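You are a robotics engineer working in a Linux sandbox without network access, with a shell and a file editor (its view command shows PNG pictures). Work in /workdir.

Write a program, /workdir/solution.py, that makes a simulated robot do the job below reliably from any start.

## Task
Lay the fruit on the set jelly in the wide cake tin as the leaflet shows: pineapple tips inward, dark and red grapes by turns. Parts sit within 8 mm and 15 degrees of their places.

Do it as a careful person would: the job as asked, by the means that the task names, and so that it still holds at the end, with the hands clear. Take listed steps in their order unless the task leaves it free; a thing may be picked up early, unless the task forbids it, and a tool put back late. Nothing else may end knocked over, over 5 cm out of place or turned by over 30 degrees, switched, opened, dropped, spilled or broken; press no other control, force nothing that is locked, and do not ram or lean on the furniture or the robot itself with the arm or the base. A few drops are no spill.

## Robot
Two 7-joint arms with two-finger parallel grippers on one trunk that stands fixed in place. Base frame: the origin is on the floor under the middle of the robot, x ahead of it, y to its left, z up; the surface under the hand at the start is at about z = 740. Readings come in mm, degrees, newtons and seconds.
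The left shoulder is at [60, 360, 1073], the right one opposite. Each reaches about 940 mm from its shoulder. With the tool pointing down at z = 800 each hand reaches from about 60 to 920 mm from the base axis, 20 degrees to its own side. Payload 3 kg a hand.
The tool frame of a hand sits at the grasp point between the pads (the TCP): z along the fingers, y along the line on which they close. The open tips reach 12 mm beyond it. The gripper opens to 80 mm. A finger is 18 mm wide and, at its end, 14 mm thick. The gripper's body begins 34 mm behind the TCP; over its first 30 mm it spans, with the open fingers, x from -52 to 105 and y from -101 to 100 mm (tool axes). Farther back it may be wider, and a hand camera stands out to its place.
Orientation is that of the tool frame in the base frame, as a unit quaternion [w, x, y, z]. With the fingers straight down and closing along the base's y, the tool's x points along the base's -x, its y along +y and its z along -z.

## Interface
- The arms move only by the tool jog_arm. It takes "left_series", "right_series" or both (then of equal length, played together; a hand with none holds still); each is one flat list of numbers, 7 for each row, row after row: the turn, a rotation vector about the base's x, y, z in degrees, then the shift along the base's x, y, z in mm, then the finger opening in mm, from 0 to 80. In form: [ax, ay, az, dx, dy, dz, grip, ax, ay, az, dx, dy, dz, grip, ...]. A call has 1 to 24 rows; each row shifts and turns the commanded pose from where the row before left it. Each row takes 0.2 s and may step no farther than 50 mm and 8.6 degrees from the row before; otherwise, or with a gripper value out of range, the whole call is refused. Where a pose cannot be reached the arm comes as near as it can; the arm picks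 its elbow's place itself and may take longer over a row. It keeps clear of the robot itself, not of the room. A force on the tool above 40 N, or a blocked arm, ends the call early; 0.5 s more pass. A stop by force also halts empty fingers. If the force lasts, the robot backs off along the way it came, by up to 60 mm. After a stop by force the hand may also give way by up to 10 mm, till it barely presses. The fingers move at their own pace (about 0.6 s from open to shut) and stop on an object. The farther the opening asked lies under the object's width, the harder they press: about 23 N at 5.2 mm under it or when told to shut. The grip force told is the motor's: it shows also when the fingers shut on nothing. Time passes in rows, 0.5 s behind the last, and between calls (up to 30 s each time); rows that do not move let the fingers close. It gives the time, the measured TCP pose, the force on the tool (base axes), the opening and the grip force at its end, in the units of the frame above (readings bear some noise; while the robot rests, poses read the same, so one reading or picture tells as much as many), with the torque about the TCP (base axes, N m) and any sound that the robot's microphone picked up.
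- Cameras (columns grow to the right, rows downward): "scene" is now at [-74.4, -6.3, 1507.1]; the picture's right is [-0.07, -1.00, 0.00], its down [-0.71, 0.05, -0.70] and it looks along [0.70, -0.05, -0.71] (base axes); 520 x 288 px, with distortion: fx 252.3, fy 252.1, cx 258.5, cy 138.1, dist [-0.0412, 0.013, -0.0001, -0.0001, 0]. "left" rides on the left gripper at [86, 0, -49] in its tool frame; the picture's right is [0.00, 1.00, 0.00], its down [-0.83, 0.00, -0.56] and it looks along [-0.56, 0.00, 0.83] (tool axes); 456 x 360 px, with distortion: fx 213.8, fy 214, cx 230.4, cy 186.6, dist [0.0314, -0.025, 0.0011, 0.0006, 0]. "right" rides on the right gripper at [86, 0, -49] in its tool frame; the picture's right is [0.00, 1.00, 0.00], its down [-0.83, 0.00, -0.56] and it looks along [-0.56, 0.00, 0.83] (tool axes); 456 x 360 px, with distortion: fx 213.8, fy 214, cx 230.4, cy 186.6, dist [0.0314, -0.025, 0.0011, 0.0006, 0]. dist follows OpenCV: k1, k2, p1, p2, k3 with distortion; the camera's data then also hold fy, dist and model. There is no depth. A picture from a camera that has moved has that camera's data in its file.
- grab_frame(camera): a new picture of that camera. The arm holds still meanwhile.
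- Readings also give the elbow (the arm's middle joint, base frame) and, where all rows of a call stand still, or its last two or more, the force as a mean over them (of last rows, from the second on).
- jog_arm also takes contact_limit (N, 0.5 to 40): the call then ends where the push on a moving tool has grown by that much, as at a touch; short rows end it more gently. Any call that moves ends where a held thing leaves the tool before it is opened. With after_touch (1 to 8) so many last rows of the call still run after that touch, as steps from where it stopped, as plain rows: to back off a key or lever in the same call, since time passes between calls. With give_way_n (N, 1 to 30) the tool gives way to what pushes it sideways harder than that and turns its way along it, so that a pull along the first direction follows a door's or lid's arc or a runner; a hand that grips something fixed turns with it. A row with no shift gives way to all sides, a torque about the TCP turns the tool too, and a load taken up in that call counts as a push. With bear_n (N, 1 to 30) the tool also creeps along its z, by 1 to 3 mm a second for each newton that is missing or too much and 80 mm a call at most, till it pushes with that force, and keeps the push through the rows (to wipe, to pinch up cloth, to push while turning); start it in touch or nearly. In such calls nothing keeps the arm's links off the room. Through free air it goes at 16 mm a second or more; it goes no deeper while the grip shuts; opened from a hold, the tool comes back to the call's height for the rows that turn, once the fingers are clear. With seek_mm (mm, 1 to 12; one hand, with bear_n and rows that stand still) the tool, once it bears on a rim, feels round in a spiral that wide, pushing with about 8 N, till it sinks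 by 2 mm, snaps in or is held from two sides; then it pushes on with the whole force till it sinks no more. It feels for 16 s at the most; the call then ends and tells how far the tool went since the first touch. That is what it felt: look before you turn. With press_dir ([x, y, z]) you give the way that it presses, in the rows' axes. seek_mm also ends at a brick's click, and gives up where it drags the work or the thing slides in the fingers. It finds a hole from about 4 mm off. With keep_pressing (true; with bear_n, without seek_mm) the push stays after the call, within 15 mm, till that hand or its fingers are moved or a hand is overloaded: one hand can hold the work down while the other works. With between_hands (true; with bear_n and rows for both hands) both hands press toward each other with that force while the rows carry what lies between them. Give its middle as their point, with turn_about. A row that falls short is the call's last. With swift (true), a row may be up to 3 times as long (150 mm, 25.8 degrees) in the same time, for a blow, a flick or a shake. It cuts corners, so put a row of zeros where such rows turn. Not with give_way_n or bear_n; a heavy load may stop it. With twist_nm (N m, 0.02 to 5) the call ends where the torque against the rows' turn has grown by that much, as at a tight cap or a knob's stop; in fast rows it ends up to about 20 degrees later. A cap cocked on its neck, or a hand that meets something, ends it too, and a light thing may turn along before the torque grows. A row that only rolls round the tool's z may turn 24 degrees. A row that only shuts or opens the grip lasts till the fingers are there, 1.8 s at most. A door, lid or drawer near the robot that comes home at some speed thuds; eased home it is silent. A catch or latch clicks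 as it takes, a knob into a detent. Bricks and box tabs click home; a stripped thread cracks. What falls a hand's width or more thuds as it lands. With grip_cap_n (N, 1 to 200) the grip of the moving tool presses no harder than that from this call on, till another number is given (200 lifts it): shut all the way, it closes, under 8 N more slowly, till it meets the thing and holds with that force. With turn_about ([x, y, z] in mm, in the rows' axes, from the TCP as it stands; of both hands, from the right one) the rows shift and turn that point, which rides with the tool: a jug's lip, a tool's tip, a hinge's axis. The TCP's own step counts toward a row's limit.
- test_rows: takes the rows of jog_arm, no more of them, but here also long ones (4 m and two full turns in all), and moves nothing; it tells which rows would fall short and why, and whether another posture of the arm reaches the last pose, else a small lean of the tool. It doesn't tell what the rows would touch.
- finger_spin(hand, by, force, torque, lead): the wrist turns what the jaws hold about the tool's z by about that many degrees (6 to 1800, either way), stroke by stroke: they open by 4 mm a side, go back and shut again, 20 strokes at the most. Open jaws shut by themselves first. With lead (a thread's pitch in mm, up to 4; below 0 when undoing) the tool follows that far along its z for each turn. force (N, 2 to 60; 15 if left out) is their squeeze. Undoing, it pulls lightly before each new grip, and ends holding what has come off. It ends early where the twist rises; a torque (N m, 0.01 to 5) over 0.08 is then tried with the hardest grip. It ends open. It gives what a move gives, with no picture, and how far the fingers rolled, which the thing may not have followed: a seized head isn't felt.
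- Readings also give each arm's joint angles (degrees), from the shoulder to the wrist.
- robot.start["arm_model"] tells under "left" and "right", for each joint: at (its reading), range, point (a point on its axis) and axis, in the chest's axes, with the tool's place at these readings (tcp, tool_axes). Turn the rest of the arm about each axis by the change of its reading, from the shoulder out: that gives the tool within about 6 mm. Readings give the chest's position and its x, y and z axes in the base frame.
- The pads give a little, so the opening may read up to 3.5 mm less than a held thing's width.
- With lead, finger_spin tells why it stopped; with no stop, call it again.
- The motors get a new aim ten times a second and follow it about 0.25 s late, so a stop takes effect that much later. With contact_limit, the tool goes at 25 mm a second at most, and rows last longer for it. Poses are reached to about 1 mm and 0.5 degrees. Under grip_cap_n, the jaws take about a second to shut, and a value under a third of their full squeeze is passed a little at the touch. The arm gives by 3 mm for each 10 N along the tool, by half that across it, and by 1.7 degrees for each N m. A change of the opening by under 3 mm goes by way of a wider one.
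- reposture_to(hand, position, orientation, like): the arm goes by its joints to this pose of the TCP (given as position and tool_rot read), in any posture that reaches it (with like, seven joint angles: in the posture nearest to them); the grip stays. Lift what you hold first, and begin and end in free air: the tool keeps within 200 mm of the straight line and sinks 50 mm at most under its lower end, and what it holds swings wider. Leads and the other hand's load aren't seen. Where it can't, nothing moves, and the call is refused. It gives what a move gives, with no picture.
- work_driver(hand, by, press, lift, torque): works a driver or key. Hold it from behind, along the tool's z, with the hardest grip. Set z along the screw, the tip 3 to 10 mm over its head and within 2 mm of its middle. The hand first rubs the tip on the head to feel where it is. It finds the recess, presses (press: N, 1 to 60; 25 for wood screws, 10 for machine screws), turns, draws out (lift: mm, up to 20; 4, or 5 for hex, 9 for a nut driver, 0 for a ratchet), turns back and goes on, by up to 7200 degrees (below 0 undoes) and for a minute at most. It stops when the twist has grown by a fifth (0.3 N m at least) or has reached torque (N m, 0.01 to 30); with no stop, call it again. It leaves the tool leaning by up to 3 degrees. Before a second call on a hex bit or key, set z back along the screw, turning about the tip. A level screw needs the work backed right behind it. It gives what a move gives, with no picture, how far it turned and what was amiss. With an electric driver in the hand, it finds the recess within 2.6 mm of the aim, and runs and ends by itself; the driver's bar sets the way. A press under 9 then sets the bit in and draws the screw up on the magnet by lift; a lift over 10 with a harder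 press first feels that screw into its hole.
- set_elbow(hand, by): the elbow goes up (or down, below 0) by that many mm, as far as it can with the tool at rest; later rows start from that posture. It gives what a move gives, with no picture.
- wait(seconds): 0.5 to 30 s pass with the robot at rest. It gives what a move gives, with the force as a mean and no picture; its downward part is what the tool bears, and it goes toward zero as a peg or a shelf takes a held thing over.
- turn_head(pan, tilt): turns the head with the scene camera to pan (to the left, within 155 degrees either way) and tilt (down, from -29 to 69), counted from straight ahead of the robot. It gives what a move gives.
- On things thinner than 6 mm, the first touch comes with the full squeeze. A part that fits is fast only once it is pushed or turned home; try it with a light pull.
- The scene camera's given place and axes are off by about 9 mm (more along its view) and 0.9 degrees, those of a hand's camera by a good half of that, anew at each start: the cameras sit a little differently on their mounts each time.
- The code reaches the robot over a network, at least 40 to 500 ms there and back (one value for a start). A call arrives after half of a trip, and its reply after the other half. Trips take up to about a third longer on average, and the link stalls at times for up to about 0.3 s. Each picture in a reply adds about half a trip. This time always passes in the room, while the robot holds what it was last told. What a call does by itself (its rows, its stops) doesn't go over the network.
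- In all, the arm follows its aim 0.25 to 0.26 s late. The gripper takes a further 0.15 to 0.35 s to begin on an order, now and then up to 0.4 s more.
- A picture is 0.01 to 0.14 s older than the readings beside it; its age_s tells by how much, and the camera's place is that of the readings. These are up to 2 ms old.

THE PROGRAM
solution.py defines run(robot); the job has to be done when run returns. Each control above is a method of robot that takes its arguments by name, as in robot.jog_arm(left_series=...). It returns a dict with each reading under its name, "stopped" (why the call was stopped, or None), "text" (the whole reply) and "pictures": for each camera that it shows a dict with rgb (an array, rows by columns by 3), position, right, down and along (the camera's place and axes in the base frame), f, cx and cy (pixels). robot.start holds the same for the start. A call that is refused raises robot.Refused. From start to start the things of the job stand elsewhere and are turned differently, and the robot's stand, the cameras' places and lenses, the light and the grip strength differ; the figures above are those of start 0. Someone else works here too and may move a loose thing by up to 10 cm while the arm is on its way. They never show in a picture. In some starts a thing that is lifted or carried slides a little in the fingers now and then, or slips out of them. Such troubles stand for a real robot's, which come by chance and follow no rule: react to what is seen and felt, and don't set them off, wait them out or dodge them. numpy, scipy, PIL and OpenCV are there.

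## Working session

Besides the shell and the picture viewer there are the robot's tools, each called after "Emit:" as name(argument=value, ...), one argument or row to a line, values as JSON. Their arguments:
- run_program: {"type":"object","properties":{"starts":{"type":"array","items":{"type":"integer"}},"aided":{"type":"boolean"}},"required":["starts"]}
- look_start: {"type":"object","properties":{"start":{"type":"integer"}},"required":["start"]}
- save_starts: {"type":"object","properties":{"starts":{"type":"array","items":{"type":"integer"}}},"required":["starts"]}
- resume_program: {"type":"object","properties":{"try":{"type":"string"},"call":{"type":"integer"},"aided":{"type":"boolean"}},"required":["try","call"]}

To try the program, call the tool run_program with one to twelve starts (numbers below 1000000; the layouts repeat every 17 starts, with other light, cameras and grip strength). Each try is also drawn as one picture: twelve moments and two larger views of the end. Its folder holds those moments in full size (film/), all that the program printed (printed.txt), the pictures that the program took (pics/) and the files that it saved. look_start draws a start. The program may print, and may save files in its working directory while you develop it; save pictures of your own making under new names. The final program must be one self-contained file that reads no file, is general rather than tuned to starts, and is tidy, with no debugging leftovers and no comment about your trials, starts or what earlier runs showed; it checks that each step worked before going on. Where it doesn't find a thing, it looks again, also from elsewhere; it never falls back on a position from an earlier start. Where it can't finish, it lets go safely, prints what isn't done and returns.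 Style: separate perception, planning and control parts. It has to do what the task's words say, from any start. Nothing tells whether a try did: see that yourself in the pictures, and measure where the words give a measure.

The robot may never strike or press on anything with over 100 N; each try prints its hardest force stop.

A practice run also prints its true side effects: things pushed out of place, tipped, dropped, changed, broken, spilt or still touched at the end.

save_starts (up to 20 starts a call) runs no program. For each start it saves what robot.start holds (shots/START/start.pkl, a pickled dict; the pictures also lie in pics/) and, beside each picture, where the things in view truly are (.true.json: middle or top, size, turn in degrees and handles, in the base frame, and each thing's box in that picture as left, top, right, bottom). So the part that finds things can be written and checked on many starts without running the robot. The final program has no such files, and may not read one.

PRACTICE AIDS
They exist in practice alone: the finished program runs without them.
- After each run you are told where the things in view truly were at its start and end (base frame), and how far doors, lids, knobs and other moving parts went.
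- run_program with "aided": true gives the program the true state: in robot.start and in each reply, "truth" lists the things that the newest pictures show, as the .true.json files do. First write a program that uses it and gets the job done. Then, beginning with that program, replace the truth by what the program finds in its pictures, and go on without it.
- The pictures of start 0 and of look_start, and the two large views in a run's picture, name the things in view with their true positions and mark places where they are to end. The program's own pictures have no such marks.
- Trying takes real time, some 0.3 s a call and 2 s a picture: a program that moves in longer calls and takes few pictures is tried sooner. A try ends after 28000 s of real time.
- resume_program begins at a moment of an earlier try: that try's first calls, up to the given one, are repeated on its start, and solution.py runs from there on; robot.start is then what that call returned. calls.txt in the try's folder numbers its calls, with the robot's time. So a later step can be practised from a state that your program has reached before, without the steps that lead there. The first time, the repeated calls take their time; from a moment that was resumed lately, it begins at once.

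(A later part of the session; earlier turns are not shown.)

```bash
cd /workdir && wc -l src/*.py && cat src/a_const.py
```

```text
  204 src/a_const.py
  530 src/b_percept.py
  469 src/c_plan.py
  101 src/d_ctrl.py
  340 src/e_job.py
 1644 total
"""Lay the fruit on the set jelly in the cake tin, as the leaflet shows.

The file has four parts: perception (pictures to places), planning (reach,
clearance, grips and routes), control (arm moves) and the job that ties them
together.  Lengths are in mm and angles in degrees, in the robot's base frame.
"""
import heapq
from dataclasses import dataclass, field, replace
from functools import cached_property, lru_cache, partial
from itertools import count, islice, product

import cv2
import numpy as np
from scipy.optimize import least_squares
from scipy.spatial.transform import Rotation

# =============================================================================
# The things of the job
# =============================================================================

X_AXIS, Y_AXIS, Z_AXIS = np.eye(3)


def turn(axis, degrees):
    """The matrix that turns about an axis."""
    return cv2.Rodrigues(np.radians(degrees) * np.asarray(axis, float))[0]


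def heading(degrees):
    """The level unit vector (or vectors) with that bearing from the x axis."""
    angle = np.radians(degrees)
    return np.stack([np.cos(angle), np.sin(angle)], axis=-1)


def bearing(vector):
    return np.degrees(np.arctan2(vector[..., 1], vector[..., 0]))


def wrap(degrees):
    return (degrees + 180.0) % 360.0 - 180.0


def apart(first, second):
    """The level distance between two points."""
    return float(np.linalg.norm(np.asarray(first)[:2] - np.asarray(second)[:2]))


def lathe(profile):
    """Points on a round body, given as (height, radius) pairs."""
    ring = heading(np.arange(0, 360, 15))
    return np.vstack([np.c_[ring * radius, np.full(len(ring), z)] for z, radius in profile])


def prism(outline, height):
    return np.array([(x, y, z) for z in (0.0, height) for x, y in outline])


@dataclass(frozen=True, eq=False)
class Kind:
    """A kind of fruit: a convex body that stands on z = 0, centred on its z axis."""
    name: str
    colour: str
    points: np.ndarray
    is_round: bool = True

    @property
    def height(self):
        return self.points[:, 2].max()

    @property
    def radius(self):
        return np.linalg.norm(self.points[:, :2], axis=1).max()


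# A wedge has its tip towards its own -x.
WEDGE_OUTLINE = np.array([(-19, -4.8), (15.5, -14.5), (18.1, -7.5), (19, 0),
                          (18.1, 7.5), (15.5, 14.5), (-19, 4.8)])
GRAPE_PROFILE = [(0, 9.6), (3, 10.4), (6, 10.5), (9, 9.8), (12, 8), (14.5, 5), (16, 1)]
STRAWBERRY = Kind("strawberry", "red", lathe([(0, 15.3), (4, 17.3), (9, 18), (14, 17.3), (20, 15.3),
                                              (26, 12), (32, 8), (36, 4.5), (38, 1.5)]))
PINEAPPLE = Kind("pineapple wedge", "yellow", prism(WEDGE_OUTLINE, 15.0), is_round=False)
KIWI = Kind("kiwi round", "green", lathe([(0, 20.7), (12, 20.7)]))
DARK_GRAPE = Kind("dark grape half", "dark", lathe(GRAPE_PROFILE))
RED_GRAPE = Kind("red grape half", "red", lathe(GRAPE_PROFILE))

# The leaflet's steps in their order: the fruit, its distance from the tin's
# middle, and its bearings counted from the right of the view "from above".
LEAFLET_STEPS = [
    (STRAWBERRY, 0.0, (0,)),
    (PINEAPPLE, 75.0, (30, 90, 150, 210, 270, 330)),
    (KIWI, 72.0, (0, 60, 120, 180, 240, 300)),
    (DARK_GRAPE, 72.0, (0, 120, 240)),
    (RED_GRAPE, 72.0, (60, 180, 300)),
]
KINDS = [kind for kind, _, _ in LEAFLET_STEPS]
GRAPES = (DARK_GRAPE, RED_GRAPE)          # they lie on the kiwi rounds
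ALLOWED_SHIFT, ALLOWED_TURN = 8.0, 15.0

NOMINAL_TABLE = 740.0
TIN_OUTER, TIN_INNER, TIN_HEIGHT = 117.5, 114.5, 38.0
JELLY_RADIUS, JELLY_HEIGHT = 111.0, 16.0
TRAY_HALF = np.array([140.0, 115.0])
TRAY_CORNER, TRAY_RIM_WIDTH, TRAY_HEIGHT, TRAY_FLOOR = 20.0, 7.0, 11.0, 4.0
LEAFLET_HALF = np.array([96.5, 210.0])    # it stands like a tent and faces its own -x
LEAFLET_HEIGHT, LEAFLET_RIDGE = 265.0, 47.0

FINGER_TIP, FINGER_HALF_WIDTH, PAD_THICKNESS, FULL_OPENING = 12.5, 9.0, 14.5, 80.0


@dataclass(eq=False)
class Fruit:
    """A piece of fruit: the middle of its body and its axes, with how well a picture bore
    them out and how many pixels that picture had to the mm."""
    kind: Kind
    middle: np.ndarray
    axes: np.ndarray = field(default_factory=lambda: np.eye(3))
    support: float = 0.0
    sharpness: float = 0.0

    @property
    def yaw(self):
        return float(bearing(self.axes[:, 0]))

    @property
    def points(self):
        return (self.kind.points - Z_AXIS * self.kind.height / 2) @ self.axes.T + self.middle

    @property
    def foot(self):
        return self.points[:, 2].min()

    @property
    def top(self):
        return self.points[:, 2].max()


@dataclass
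class Footing:
    """Where the tin, a tray or the leaflet stands, and how well the pictures bore that out."""
    middle: np.ndarray
    yaw: float = 0.0
    support: float = 0.0

    def local(self, points):
        return (np.asarray(points)[..., :2] - self.middle) @ turn(Z_AXIS, self.yaw)[:2, :2]



@dataclass
class Layout:
    """Where everything is on the table."""
    table: float = NOMINAL_TABLE
    tin: Footing = None
    leaflet: Footing = None
    trays: list = field(default_factory=list)
    fruit: list = field(default_factory=list)
    pattern_angle: float = -90.0          # the leaflet's right is the robot's right

    def in_tin(self, point):
        return self.tin is not None and apart(point, self.tin.middle) < JELLY_RADIUS

    def floor_at(self, point, kind=None):
        """The height on which a fruit of this kind would lie there."""
        if kind in GRAPES:
            for kiwi in self.fruit:
                if kiwi.kind is KIWI and apart(kiwi.middle, point) < KIWI.radius - 3:
                    return kiwi.top
        if self.in_tin(point):
            return self.table + JELLY_HEIGHT
        on_tray = any((np.abs(tray.local(point)) < TRAY_HALF - 2).all() for tray in self.trays)
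        return self.table + TRAY_FLOOR * on_tray

    def distance(self, points, fruit=()):
        """How far points are from the tin's wall, the trays' rims, the leaflet and these fruit.

        Heights are known better than places, so room overhead counts threefold; the leaflet
        is given a wide berth, so room beside it counts half.
        """
        level, height = points[..., :2], points[..., 2] - self.table
        gaps = [np.full(height.shape, 500.0)]
        if self.tin is not None:
            radius = np.linalg.norm(level - self.tin.middle, axis=-1)
            inner = np.interp(height, (JELLY_HEIGHT, TIN_HEIGHT), (JELLY_RADIUS, TIN_INNER))
            gaps.append(np.maximum(np.maximum(inner - radius, radius - TIN_OUTER), 3 * (height - TIN_HEIGHT)))
        for tray in self.trays:
            beyond = np.abs(tray.local(points)) - TRAY_HALF + TRAY_CORNER
            edge = np.linalg.norm(np.maximum(beyond, 0), axis=-1) + np.minimum(beyond.max(axis=-1), 0) - TRAY_CORNER
            gaps.append(np.maximum(np.maximum(edge, -edge - TRAY_RIM_WIDTH), 3 * (height - TRAY_HEIGHT)))
        if self.leaflet is not None:
            deep, wide = np.moveaxis(self.leaflet.local(points), -1, 0)
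            faces = [(LEAFLET_HEIGHT * (along - LEAFLET_HALF[0]) + run * height) / np.hypot(run, LEAFLET_HEIGHT)
                     for along, run in ((-deep, LEAFLET_HALF[0] + LEAFLET_RIDGE), (deep, LEAFLET_HALF[0] - LEAFLET_RIDGE))]
            gaps.append(np.maximum.reduce([*faces, np.abs(wide) - LEAFLET_HALF[1], height - LEAFLET_HEIGHT]) / 2)
        nearest = np.minimum.reduce(gaps)
        directions = heading(np.arange(0, 360, 15)).T
        for piece in fruit:
            body = piece.points
            over = 3 * (points[..., 2] - body[:, 2].max())
            low = over < nearest
            aside = (level[low] @ directions - (body[:, :2] @ directions).max(axis=0)).max(axis=-1)
            nearest[low] = np.minimum(nearest[low], np.maximum(aside, over[low]))
        return nearest
```

```bash
cd /workdir && cat src/d_ctrl.py src/e_job.py
```

```text
# =============================================================================
# Control
# =============================================================================

MOST_ROWS, ROW_LENGTH, ROW_TURN = 24, 44.0, 8.0
GRIP_FORCE, TOUCH_FORCE = 5.0, 1.5


class Interrupted(Exception):
    """A move did not go as planned; the scene has to be looked at again."""


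class Arm:
    """One arm with its hand and camera.  Every move starts from the pose last measured."""

    def __init__(self, robot, side):
        self.robot, self.side, self.camera = robot, side, Camera()
        self.opening = FULL_OPENING
        self._read(robot.start)

    def _read(self, reply):
        w, x, y, z = reply[f"{self.side}_tool_rot"]
        self.axes = Rotation.from_quat([x, y, z, w]).as_matrix()
        self.width = reply[f"{self.side}_gripper_width"]
        self.pose = rolled(self.side, reply[f"{self.side}_position"], bearing(-self.axes[:, 0]), *slant(self.axes[2]))

    def _series(self, poses):
        position, axes, series = self.pose.position, self.axes, []
        for pose in poses:
            turning = Rotation.from_matrix(pose.axes @ axes.T).as_rotvec(degrees=True)
            series += [*turning, *(pose.position - position), self.opening]
            position, axes = pose.position, pose.axes
        return [round(float(number), 3) for number in series]

    def _jog(self, series, **options):
        """Run rows; returns why they were stopped, or None."""
        for first in range(0, len(series), 7 * MOST_ROWS):
            reply = self.robot.jog_arm(**{f"{self.side}_series": series[first:first + 7 * MOST_ROWS]}, **options)
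            self._read(reply)
            if reply["stopped"]:
                return reply["stopped"]
        return None

    def can_follow(self, poses):
        """Whether the arm itself finds all of these poses in reach, one after the other."""
        legs = []
        for first, last in zip([self.pose, *poses], poses):
            parts = int(first.steps_to(last, 2000.0, 100.0)) + 1
            legs += [first.toward(last, (index + 1) / parts) for index in range(parts)]
        try:
            reply = self.robot.test_rows(**{f"{self.side}_series": self._series(legs[:MOST_ROWS])})
        except self.robot.Refused:
            return False
        return "fall short" not in reply["text"]

    def follow(self, poses, opening=None):
        """Go through the poses in free air, easing into and out of the motion."""
        self.opening = self.opening if opening is None else opening
        corners = [self.pose, *poses]
        lengths = [first.steps_to(last, ROW_LENGTH, ROW_TURN) + 1e-6 for first, last in zip(corners, poses)]
        stations = np.r_[0, np.cumsum(lengths)]
        row_count = int(stations[-1] + 2.9)
        speeds = [min(1.0, 0.4 * (row + 1), 0.3 * (row_count - row)) for row in range(row_count)]
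        rows = []
        for station in np.cumsum(speeds) / sum(speeds) * stations[-1]:
            leg = min(np.searchsorted(stations, station) - 1, len(poses) - 1)
            rows.append(corners[leg].toward(corners[leg + 1], (station - stations[leg]) / lengths[leg]))
        stopped = self._jog(self._series(rows))
        if stopped or self.pose.steps_to(poses[-1], 12.0, 5.0) > 1:
            raise Interrupted(stopped or f"the {self.side} hand fell short")

    def settle(self, pose):
        """Go to a pose close by and take out what is left of the error."""
        for _ in range(3):
            if self.pose.steps_to(pose, 0.6, 0.7) <= 1:
                return
            self.follow([pose])

    def lower(self, z, gentle_from):
        """Go straight down to a height, creeping over the last part; returns whether something was touched."""
        top = self.pose.position[2]
        gentle_from = np.clip(gentle_from, z, top)
        heights = np.r_[np.linspace(top, gentle_from, int((top - gentle_from) / ROW_LENGTH) + 2)[1:],
                        np.linspace(gentle_from, z, int((gentle_from - z) / 1.5) + 2)[1:]]
        series = [float(number) for step in np.diff(np.r_[top, heights]) for number in (0, 0, 0, 0, 0, step, self.opening)]
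        return self._jog(series, contact_limit=TOUCH_FORCE) is not None

    def rise(self, z):
        if self.pose.position[2] < z - 0.5:
            self.follow([self.pose.at_height(z)])

    def set_opening(self, opening):
        """Open the fingers, or with 0 shut them softly on what is between them."""
        self.opening = float(np.clip(opening, 0.0, FULL_OPENING))
        self._jog([0.0] * 6 + [self.opening] + ([0.0] * 6 + [self.opening]) * 3, grip_cap_n=GRIP_FORCE)

    def look(self):
        picture = self.robot.grab_frame(camera=self.side)["pictures"][self.side]
        return View(picture, self.camera, self.pose.position, self.axes, self.width)


# =============================================================================
# The job
# =============================================================================

SURVEY_HEIGHT, INSPECTION_HEIGHT = 290.0, 160.0     # of the TCP over the table
SURVEY_SPOTS = {"left": ((450, 580), (450, 250), (690, 250), (690, 580)),
                "right": ((450, -380), (450, -50), (690, -50), (690, -380))}
PARKED = {"left": Pose(np.array([350.0, 450.0, 1000.0])), "right": Pose(np.array([350.0, -450.0, 1000.0]))}
NEAT, PASSABLE = 0.5, 0.85                          # shares of the allowed shift and turn
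MOST_MOVES = 90


class CannotFinish(Exception):
    """The job cannot go on."""


class Job:
    def __init__(self, robot):
        self.arms = {side: Arm(robot, side) for side in SIDES}
        self.layout = Layout()
        self.planner = Planner(self.layout, self.arms)
        self.active = None
        self.stopovers_in_a_row = 0

    # ---- Getting about ------------------------------------------------------------

    def use(self, side):
        """The arm of that side, with the other one out of its way."""
        if self.active not in (None, side):
            self.park(self.arms[self.active])
        self.active = side
        return self.arms[side]

    def park(self, arm):
        arm.rise(self.layout.table + CARRY_HEIGHT)
        self.travel(arm, PARKED[arm.side], FULL_OPENING)

    def travel(self, arm, goal, opening=None):
        way = route(self.layout, arm.side, arm.pose, goal)
        if way is None:
            raise Interrupted(f"no clear way for the {arm.side} hand")
        arm.follow(way, opening)

    def look_from(self, arm, poses):
        """A picture from the first of these poses that the hand can get to, or None."""
        arm.rise(self.layout.table + CARRY_HEIGHT)
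        for pose in poses[:8]:
            way = route(self.layout, arm.side, arm.pose, pose)
            if way and arm.can_follow(way):
                arm.follow(way)
                return arm.look()
        return None

    # ---- Finding things -----------------------------------------------------------

    def sweep(self, side, spots, yaw=0.0):
        """Pictures from high over the table."""
        arm = self.use(side)
        views = [self.look_from(arm, [rolled(side, np.r_[spot, self.layout.table + SURVEY_HEIGHT], yaw)])
                 for spot in spots]
        return [view for view in views if view]

    def survey(self):
        """Find all things, and how each camera sits on its hand."""
        layout = self.layout
        for arm in self.arms.values():
            self.park(arm)
        views = {side: self.sweep(side, SURVEY_SPOTS[side]) for side in SIDES}
        for side in SIDES:
            self.arms[side].camera.table_colour = measure_table_colour(views[side])
        find_footings(layout, views["left"] + views["right"])
        for yaw in (90.0, -90.0):
            if layout.tin is None or layout.leaflet is None:
                for side in SIDES:
                    views[side] += self.sweep(side, SURVEY_SPOTS[side], yaw)
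                find_footings(layout, views["left"] + views["right"])
        if layout.tin is None or layout.leaflet is None:
            raise CannotFinish("the tin or the leaflet was not found")
        high_views = views["left"] + views["right"]
        layout.table += np.mean([self.calibrate(side, views[side]) for side in reversed(SIDES)])
        for side in SIDES:
            calibrate(self.arms[side].camera, views[side], layout, heights_known=True)
        self.follow_footings(high_views, always=True)
        for view in views["left"] + views["right"]:
            update_fruit(layout, view)

    def calibrate(self, side, views):
        """Add close pictures to the views till they give the camera's mounting; returns the table's rise."""
        arm = self.use(side)
        sightings = [(view, fruit) for view in views for fruit in find_fruit(view, self.layout)]
        fruit = [group[0][1] for group in group_sightings(sightings, 26.0)]
        for poses in islice(calibration_poses(self.layout, side, fruit), 3):
            close_views = [view for view in (self.look_from(arm, [pose]) for pose in poses) if view]
            rise = calibrate(arm.camera, views + close_views, self.layout, heights_known=False)
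            if rise is not None:
                views += close_views
                return rise
        raise CannotFinish(f"the {side} camera could not be calibrated")

    def follow_footings(self, views, always=False):
        """Find anew those of tin, leaflet and trays that are in view and not where they were."""
        layout = self.layout

        def followed(wire, footing):
            if wire_in_view(views, wire, footing, layout.table) < 0.35:
                return footing
            if not always and still_there(views, wire, footing, layout.table):
                return footing
            return follow_footing(views, wire, footing, layout.table) or footing

        layout.leaflet = followed(LEAFLET_WIRE, layout.leaflet)
        layout.trays = [followed(TRAY_WIRE, tray) for tray in layout.trays]
        self.shift_tin(followed(TIN_WIRE, layout.tin))

    def shift_tin(self, tin):
        """Take over a new place of the tin; if it has been moved, the fruit in it has gone along."""
        layout = self.layout
        shift = np.r_[tin.middle - layout.tin.middle, 0.0]
        if np.linalg.norm(shift) > 4.0:
            layout.fruit = [replace(fruit, middle=fruit.middle + shift, sharpness=0.0)
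                            if layout.in_tin(fruit.middle) else fruit for fruit in layout.fruit]
        layout.tin = tin

    def look_around(self, arm, point):
        """After a surprise: look at the table round a point from two sides."""
        views = []
        for yaw in (azimuth(arm.side, point), azimuth(arm.side, point) + 2.6 * ROLL_MIDDLE[arm.side]):
            views.append(self.look_from(arm, viewpoints(self.layout, arm.side, point, 210.0, yaw)))
        views = [view for view in views if view]
        if views:
            self.follow_footings(views)
        for view in views:
            update_fruit(self.layout, view)

    def search_fruit(self, kind, wanted):
        """Look over the whole table, from new sides each time, till enough pieces of a kind are known."""
        for yaw, side in product((0.0, 90.0, -90.0, 180.0), SIDES):
            views = self.sweep(side, SURVEY_SPOTS[side], yaw)
            if views:
                self.follow_footings(views)
            for view in views:
                update_fruit(self.layout, view)
            if sum(fruit.kind is kind for fruit in self.layout.fruit) >= wanted:
                return
        raise CannotFinish(f"a {kind.name} was not found")

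    def inspect_tin(self, arm, with_fruit=True):
        """Measure the tin, and the fruit in it, from above."""
        layout = self.layout
        before = layout.tin.middle
        for height in (INSPECTION_HEIGHT, SURVEY_HEIGHT - 50, INSPECTION_HEIGHT, SURVEY_HEIGHT):
            view = self.look_from(arm, viewpoints(layout, arm.side, layout.tin.middle, height, arm.pose.yaw))
            tin = view and follow_footing([view], TIN_WIRE, layout.tin, layout.table)
            if tin:
                was_centred = apart(tin.middle, layout.tin.middle) < 25
                self.shift_tin(tin)
                if was_centred and height == INSPECTION_HEIGHT:
                    break
        if not tin:
            raise CannotFinish("the tin was not found again")
        if with_fruit:
            update_fruit(layout, view)
            if apart(before, tin.middle) > 4.0:
                layout.pattern_angle += pattern_twist(layout)

    # ---- Taking and laying a piece ----------------------------------------------------

    def choose_move(self, places, pieces, sides=SIDES):
        side_costs = {side: 0.5 * (side != self.active) for side in sides}
        return self.planner.move_for(places, pieces, side_costs, self.stopovers_in_a_row < 4)

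    def approach(self, arm, grip, places):
        """Bring the hand over a piece and settle grip and release by a close look."""
        layout = self.layout
        for _ in range(3):
            self.travel(arm, hover(layout, grip.pose), grip.opening)
            expected = grip.fruit
            expected.sharpness = 0.0
            update_fruit(layout, arm.look())
            seen = [fruit for fruit in layout.fruit if fruit.kind is expected.kind and fruit.sharpness > 0
                    and apart(fruit.middle, expected.middle) < 12]
            if not seen:
                layout.fruit = [fruit for fruit in layout.fruit if fruit is not expected]
                raise Interrupted(f"the {expected.kind.name} is not where it was")
            move = self.choose_move(places, seen[:1], [arm.side])
            if move is None:
                raise Interrupted(f"no grip is left on the {expected.kind.name}")
            grip, release = move
            if arm.pose.steps_to(hover(layout, grip.pose), 30.0, 45.0) <= 1:
                break
        self.travel(arm, hover(layout, grip.pose), grip.opening)
        return grip, release

    def take(self, arm, grip):
        """Grip the piece and lift it."""
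        layout, height = self.layout, grip.pose.position[2]
        arm.settle(hover(layout, grip.pose))
        if abs(arm.width - grip.opening) > 1.5:
            arm.set_opening(grip.opening)
        if arm.lower(height, height + 4):
            if arm.pose.position[2] > height + 2.5:
                raise Interrupted("the fingers met something on their way down")
            arm.rise(arm.pose.position[2] + 1.5)
        arm.set_opening(0.0)
        if not 0.55 < arm.width / width_in_grip(grip.held) < 1.25:
            arm.set_opening(grip.opening)
            raise Interrupted(f"the fingers did not get the {grip.held.kind.name}")
        layout.fruit = [fruit for fruit in layout.fruit if fruit is not grip.fruit]
        arm.rise(layout.table + CARRY_HEIGHT)

    def deliver(self, arm, held, release):
        """Carry a piece over its place and lay it down."""
        layout = self.layout
        for _ in range(4):
            self.travel(arm, hover(layout, release.pose))
            view, place = arm.look(), release.place
            held = self.check_hold(arm, view, held)
            if not place.is_stopover and not still_there([view], TIN_WIRE, layout.tin, layout.table):
                offset = place.foot[:2] - layout.tin.middle
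                self.inspect_tin(arm, with_fruit=False)
                place = replace(place, foot=np.r_[layout.tin.middle + offset, place.foot[2]])
            release = self.choose_release(arm, held, place)
            if arm.pose.steps_to(hover(layout, release.pose), 25.0, 45.0) <= 1:
                break
        self.travel(arm, hover(layout, release.pose))
        self.set_down(arm, held, release)

    def choose_release(self, arm, held, place):
        """A release on that place or, failing that, on any free spot."""
        release = (self.planner.release_for(arm.side, held, [place], 0.5)
                   or self.planner.release_for(arm.side, held, [place], -2.0)
                   or self.planner.release_for(arm.side, held, stopovers(
                       self.layout, arm.side, arm.pose.to_base(held), place.yaw, [arm.side]), 0.5))
        if release is None:
            raise CannotFinish(f"there is no room to put the {held.kind.name} down")
        return release

    def check_hold(self, arm, view, held):
        """The piece as it now sits in the fingers."""
        if arm.width < 0.5 * width_in_grip(held):
            raise Interrupted(f"the {held.kind.name} has slipped out")
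        fit = fit_held(view, arm.pose.to_base(held))
        if fit.support < 0.5:
            return held
        seen = arm.pose.to_tool(fit)
        tipped = slant(seen.axes[:, 2])[0] - slant(held.axes[:, 2])[0]
        if abs(tipped) < 6:
            seen.axes = turn(Y_AXIS, tipped) @ seen.axes
        return seen

    def set_down(self, arm, held, release):
        """Lower the piece till it touches, put right what a look shows amiss, and let go."""
        layout, pose, place = self.layout, release.pose, release.place
        arm.settle(hover(layout, pose))
        for last_try in (False, False, True):
            height = pose.position[2]
            touched = arm.lower(height - 7, height + 6)
            if not touched or arm.pose.position[2] > height + 9:
                raise Interrupted(f"the {held.kind.name} did not come down on its place")
            lying = arm.pose.to_base(held)
            lying = Fruit(held.kind, np.r_[lying.middle[:2], place.foot[2] + held.kind.height / 2], turn(Z_AXIS, lying.yaw))
            fit = fit_lying([arm.look()], lying, search=4.0)
            if fit.support > 0.5:
                lying = fit
            if last_try or place.is_stopover or place.misfit(lying) < NEAT / 2:
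                break
            held = arm.pose.to_tool(lying)
            turning = 0.0 if held.kind.is_round else wrap(place.yaw - lying.yaw)
            pose = release_pose(arm.side, held, place, arm.pose.yaw + turning, pose.lean, pose.bank)
            points = hand_points(round(arm.width), round(release.opening))
            if arm_slack(arm.side, pose) < -5 or room(layout, [pose], points, layout.fruit) < 0:
                break
            arm.rise(pose.position[2] + 4)
            arm.settle(pose.at_height(pose.position[2] + 4))
        arm.set_opening(release.opening)
        layout.fruit.append(replace(lying, sharpness=0.0))
        arm.rise(layout.table + CARRY_HEIGHT)
        update_fruit(layout, arm.look())

    def recover(self, arm):
        """Get the hand clear and empty after an interruption, and see what has become of things."""
        layout, point = self.layout, arm.pose.position
        arm.rise(layout.table + CARRY_HEIGHT)
        arm.set_opening(FULL_OPENING)
        self.look_around(arm, point)

    # ---- The steps of the leaflet -------------------------------------------------------

    def lay_one(self, step, tolerance):
        layout = self.layout
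        places, pieces = sort_out(layout, step, tolerance)
        if not pieces:
            self.search_fruit(KINDS[step], len(LEAFLET_STEPS[step][2]))
            return
        pieces = [fruit for fruit in pieces if layout.in_tin(fruit.middle)] or pieces
        move = self.choose_move(places, pieces)
        if move is None:
            raise CannotFinish(f"no way was found to lay a {KINDS[step].name}")
        arm = self.use(move[0].side)
        try:
            grip, release = self.approach(arm, move[0], places)
            self.stopovers_in_a_row = (self.stopovers_in_a_row + 1) * grip.for_stopover
            self.take(arm, grip)
            self.deliver(arm, grip.held, release)
        except Interrupted as reason:
            print(f"Looking again: {reason}.")
            self.recover(arm)

    def first_open_step(self, current):
        for step in range(len(LEAFLET_STEPS)):
            if sort_out(self.layout, step, NEAT if step >= current else PASSABLE)[0]:
                return step
        return None

    def lay_fruit(self):
        current, inspected = 0, False
        for _ in range(MOST_MOVES):
            step = self.first_open_step(current)
            if (step != current or self.active is None) and not inspected:
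                self.inspect_tin(self.use("left"))
                inspected = True
            elif step is None:
                return
            else:
                current, inspected = max(current, step), False
                self.lay_one(step, NEAT if step == current else PASSABLE)
        raise CannotFinish("too many tries were needed")


def run(robot):
    job = Job(robot)
    try:
        job.survey()
        job.inspect_tin(job.use("left"))
        job.lay_fruit()
        print("The fruit lies in the tin as the leaflet shows.")
    except (CannotFinish, Interrupted) as reason:
        print(f"Not finished: {reason}.")
    for arm in job.arms.values():
        job.park(arm)
```

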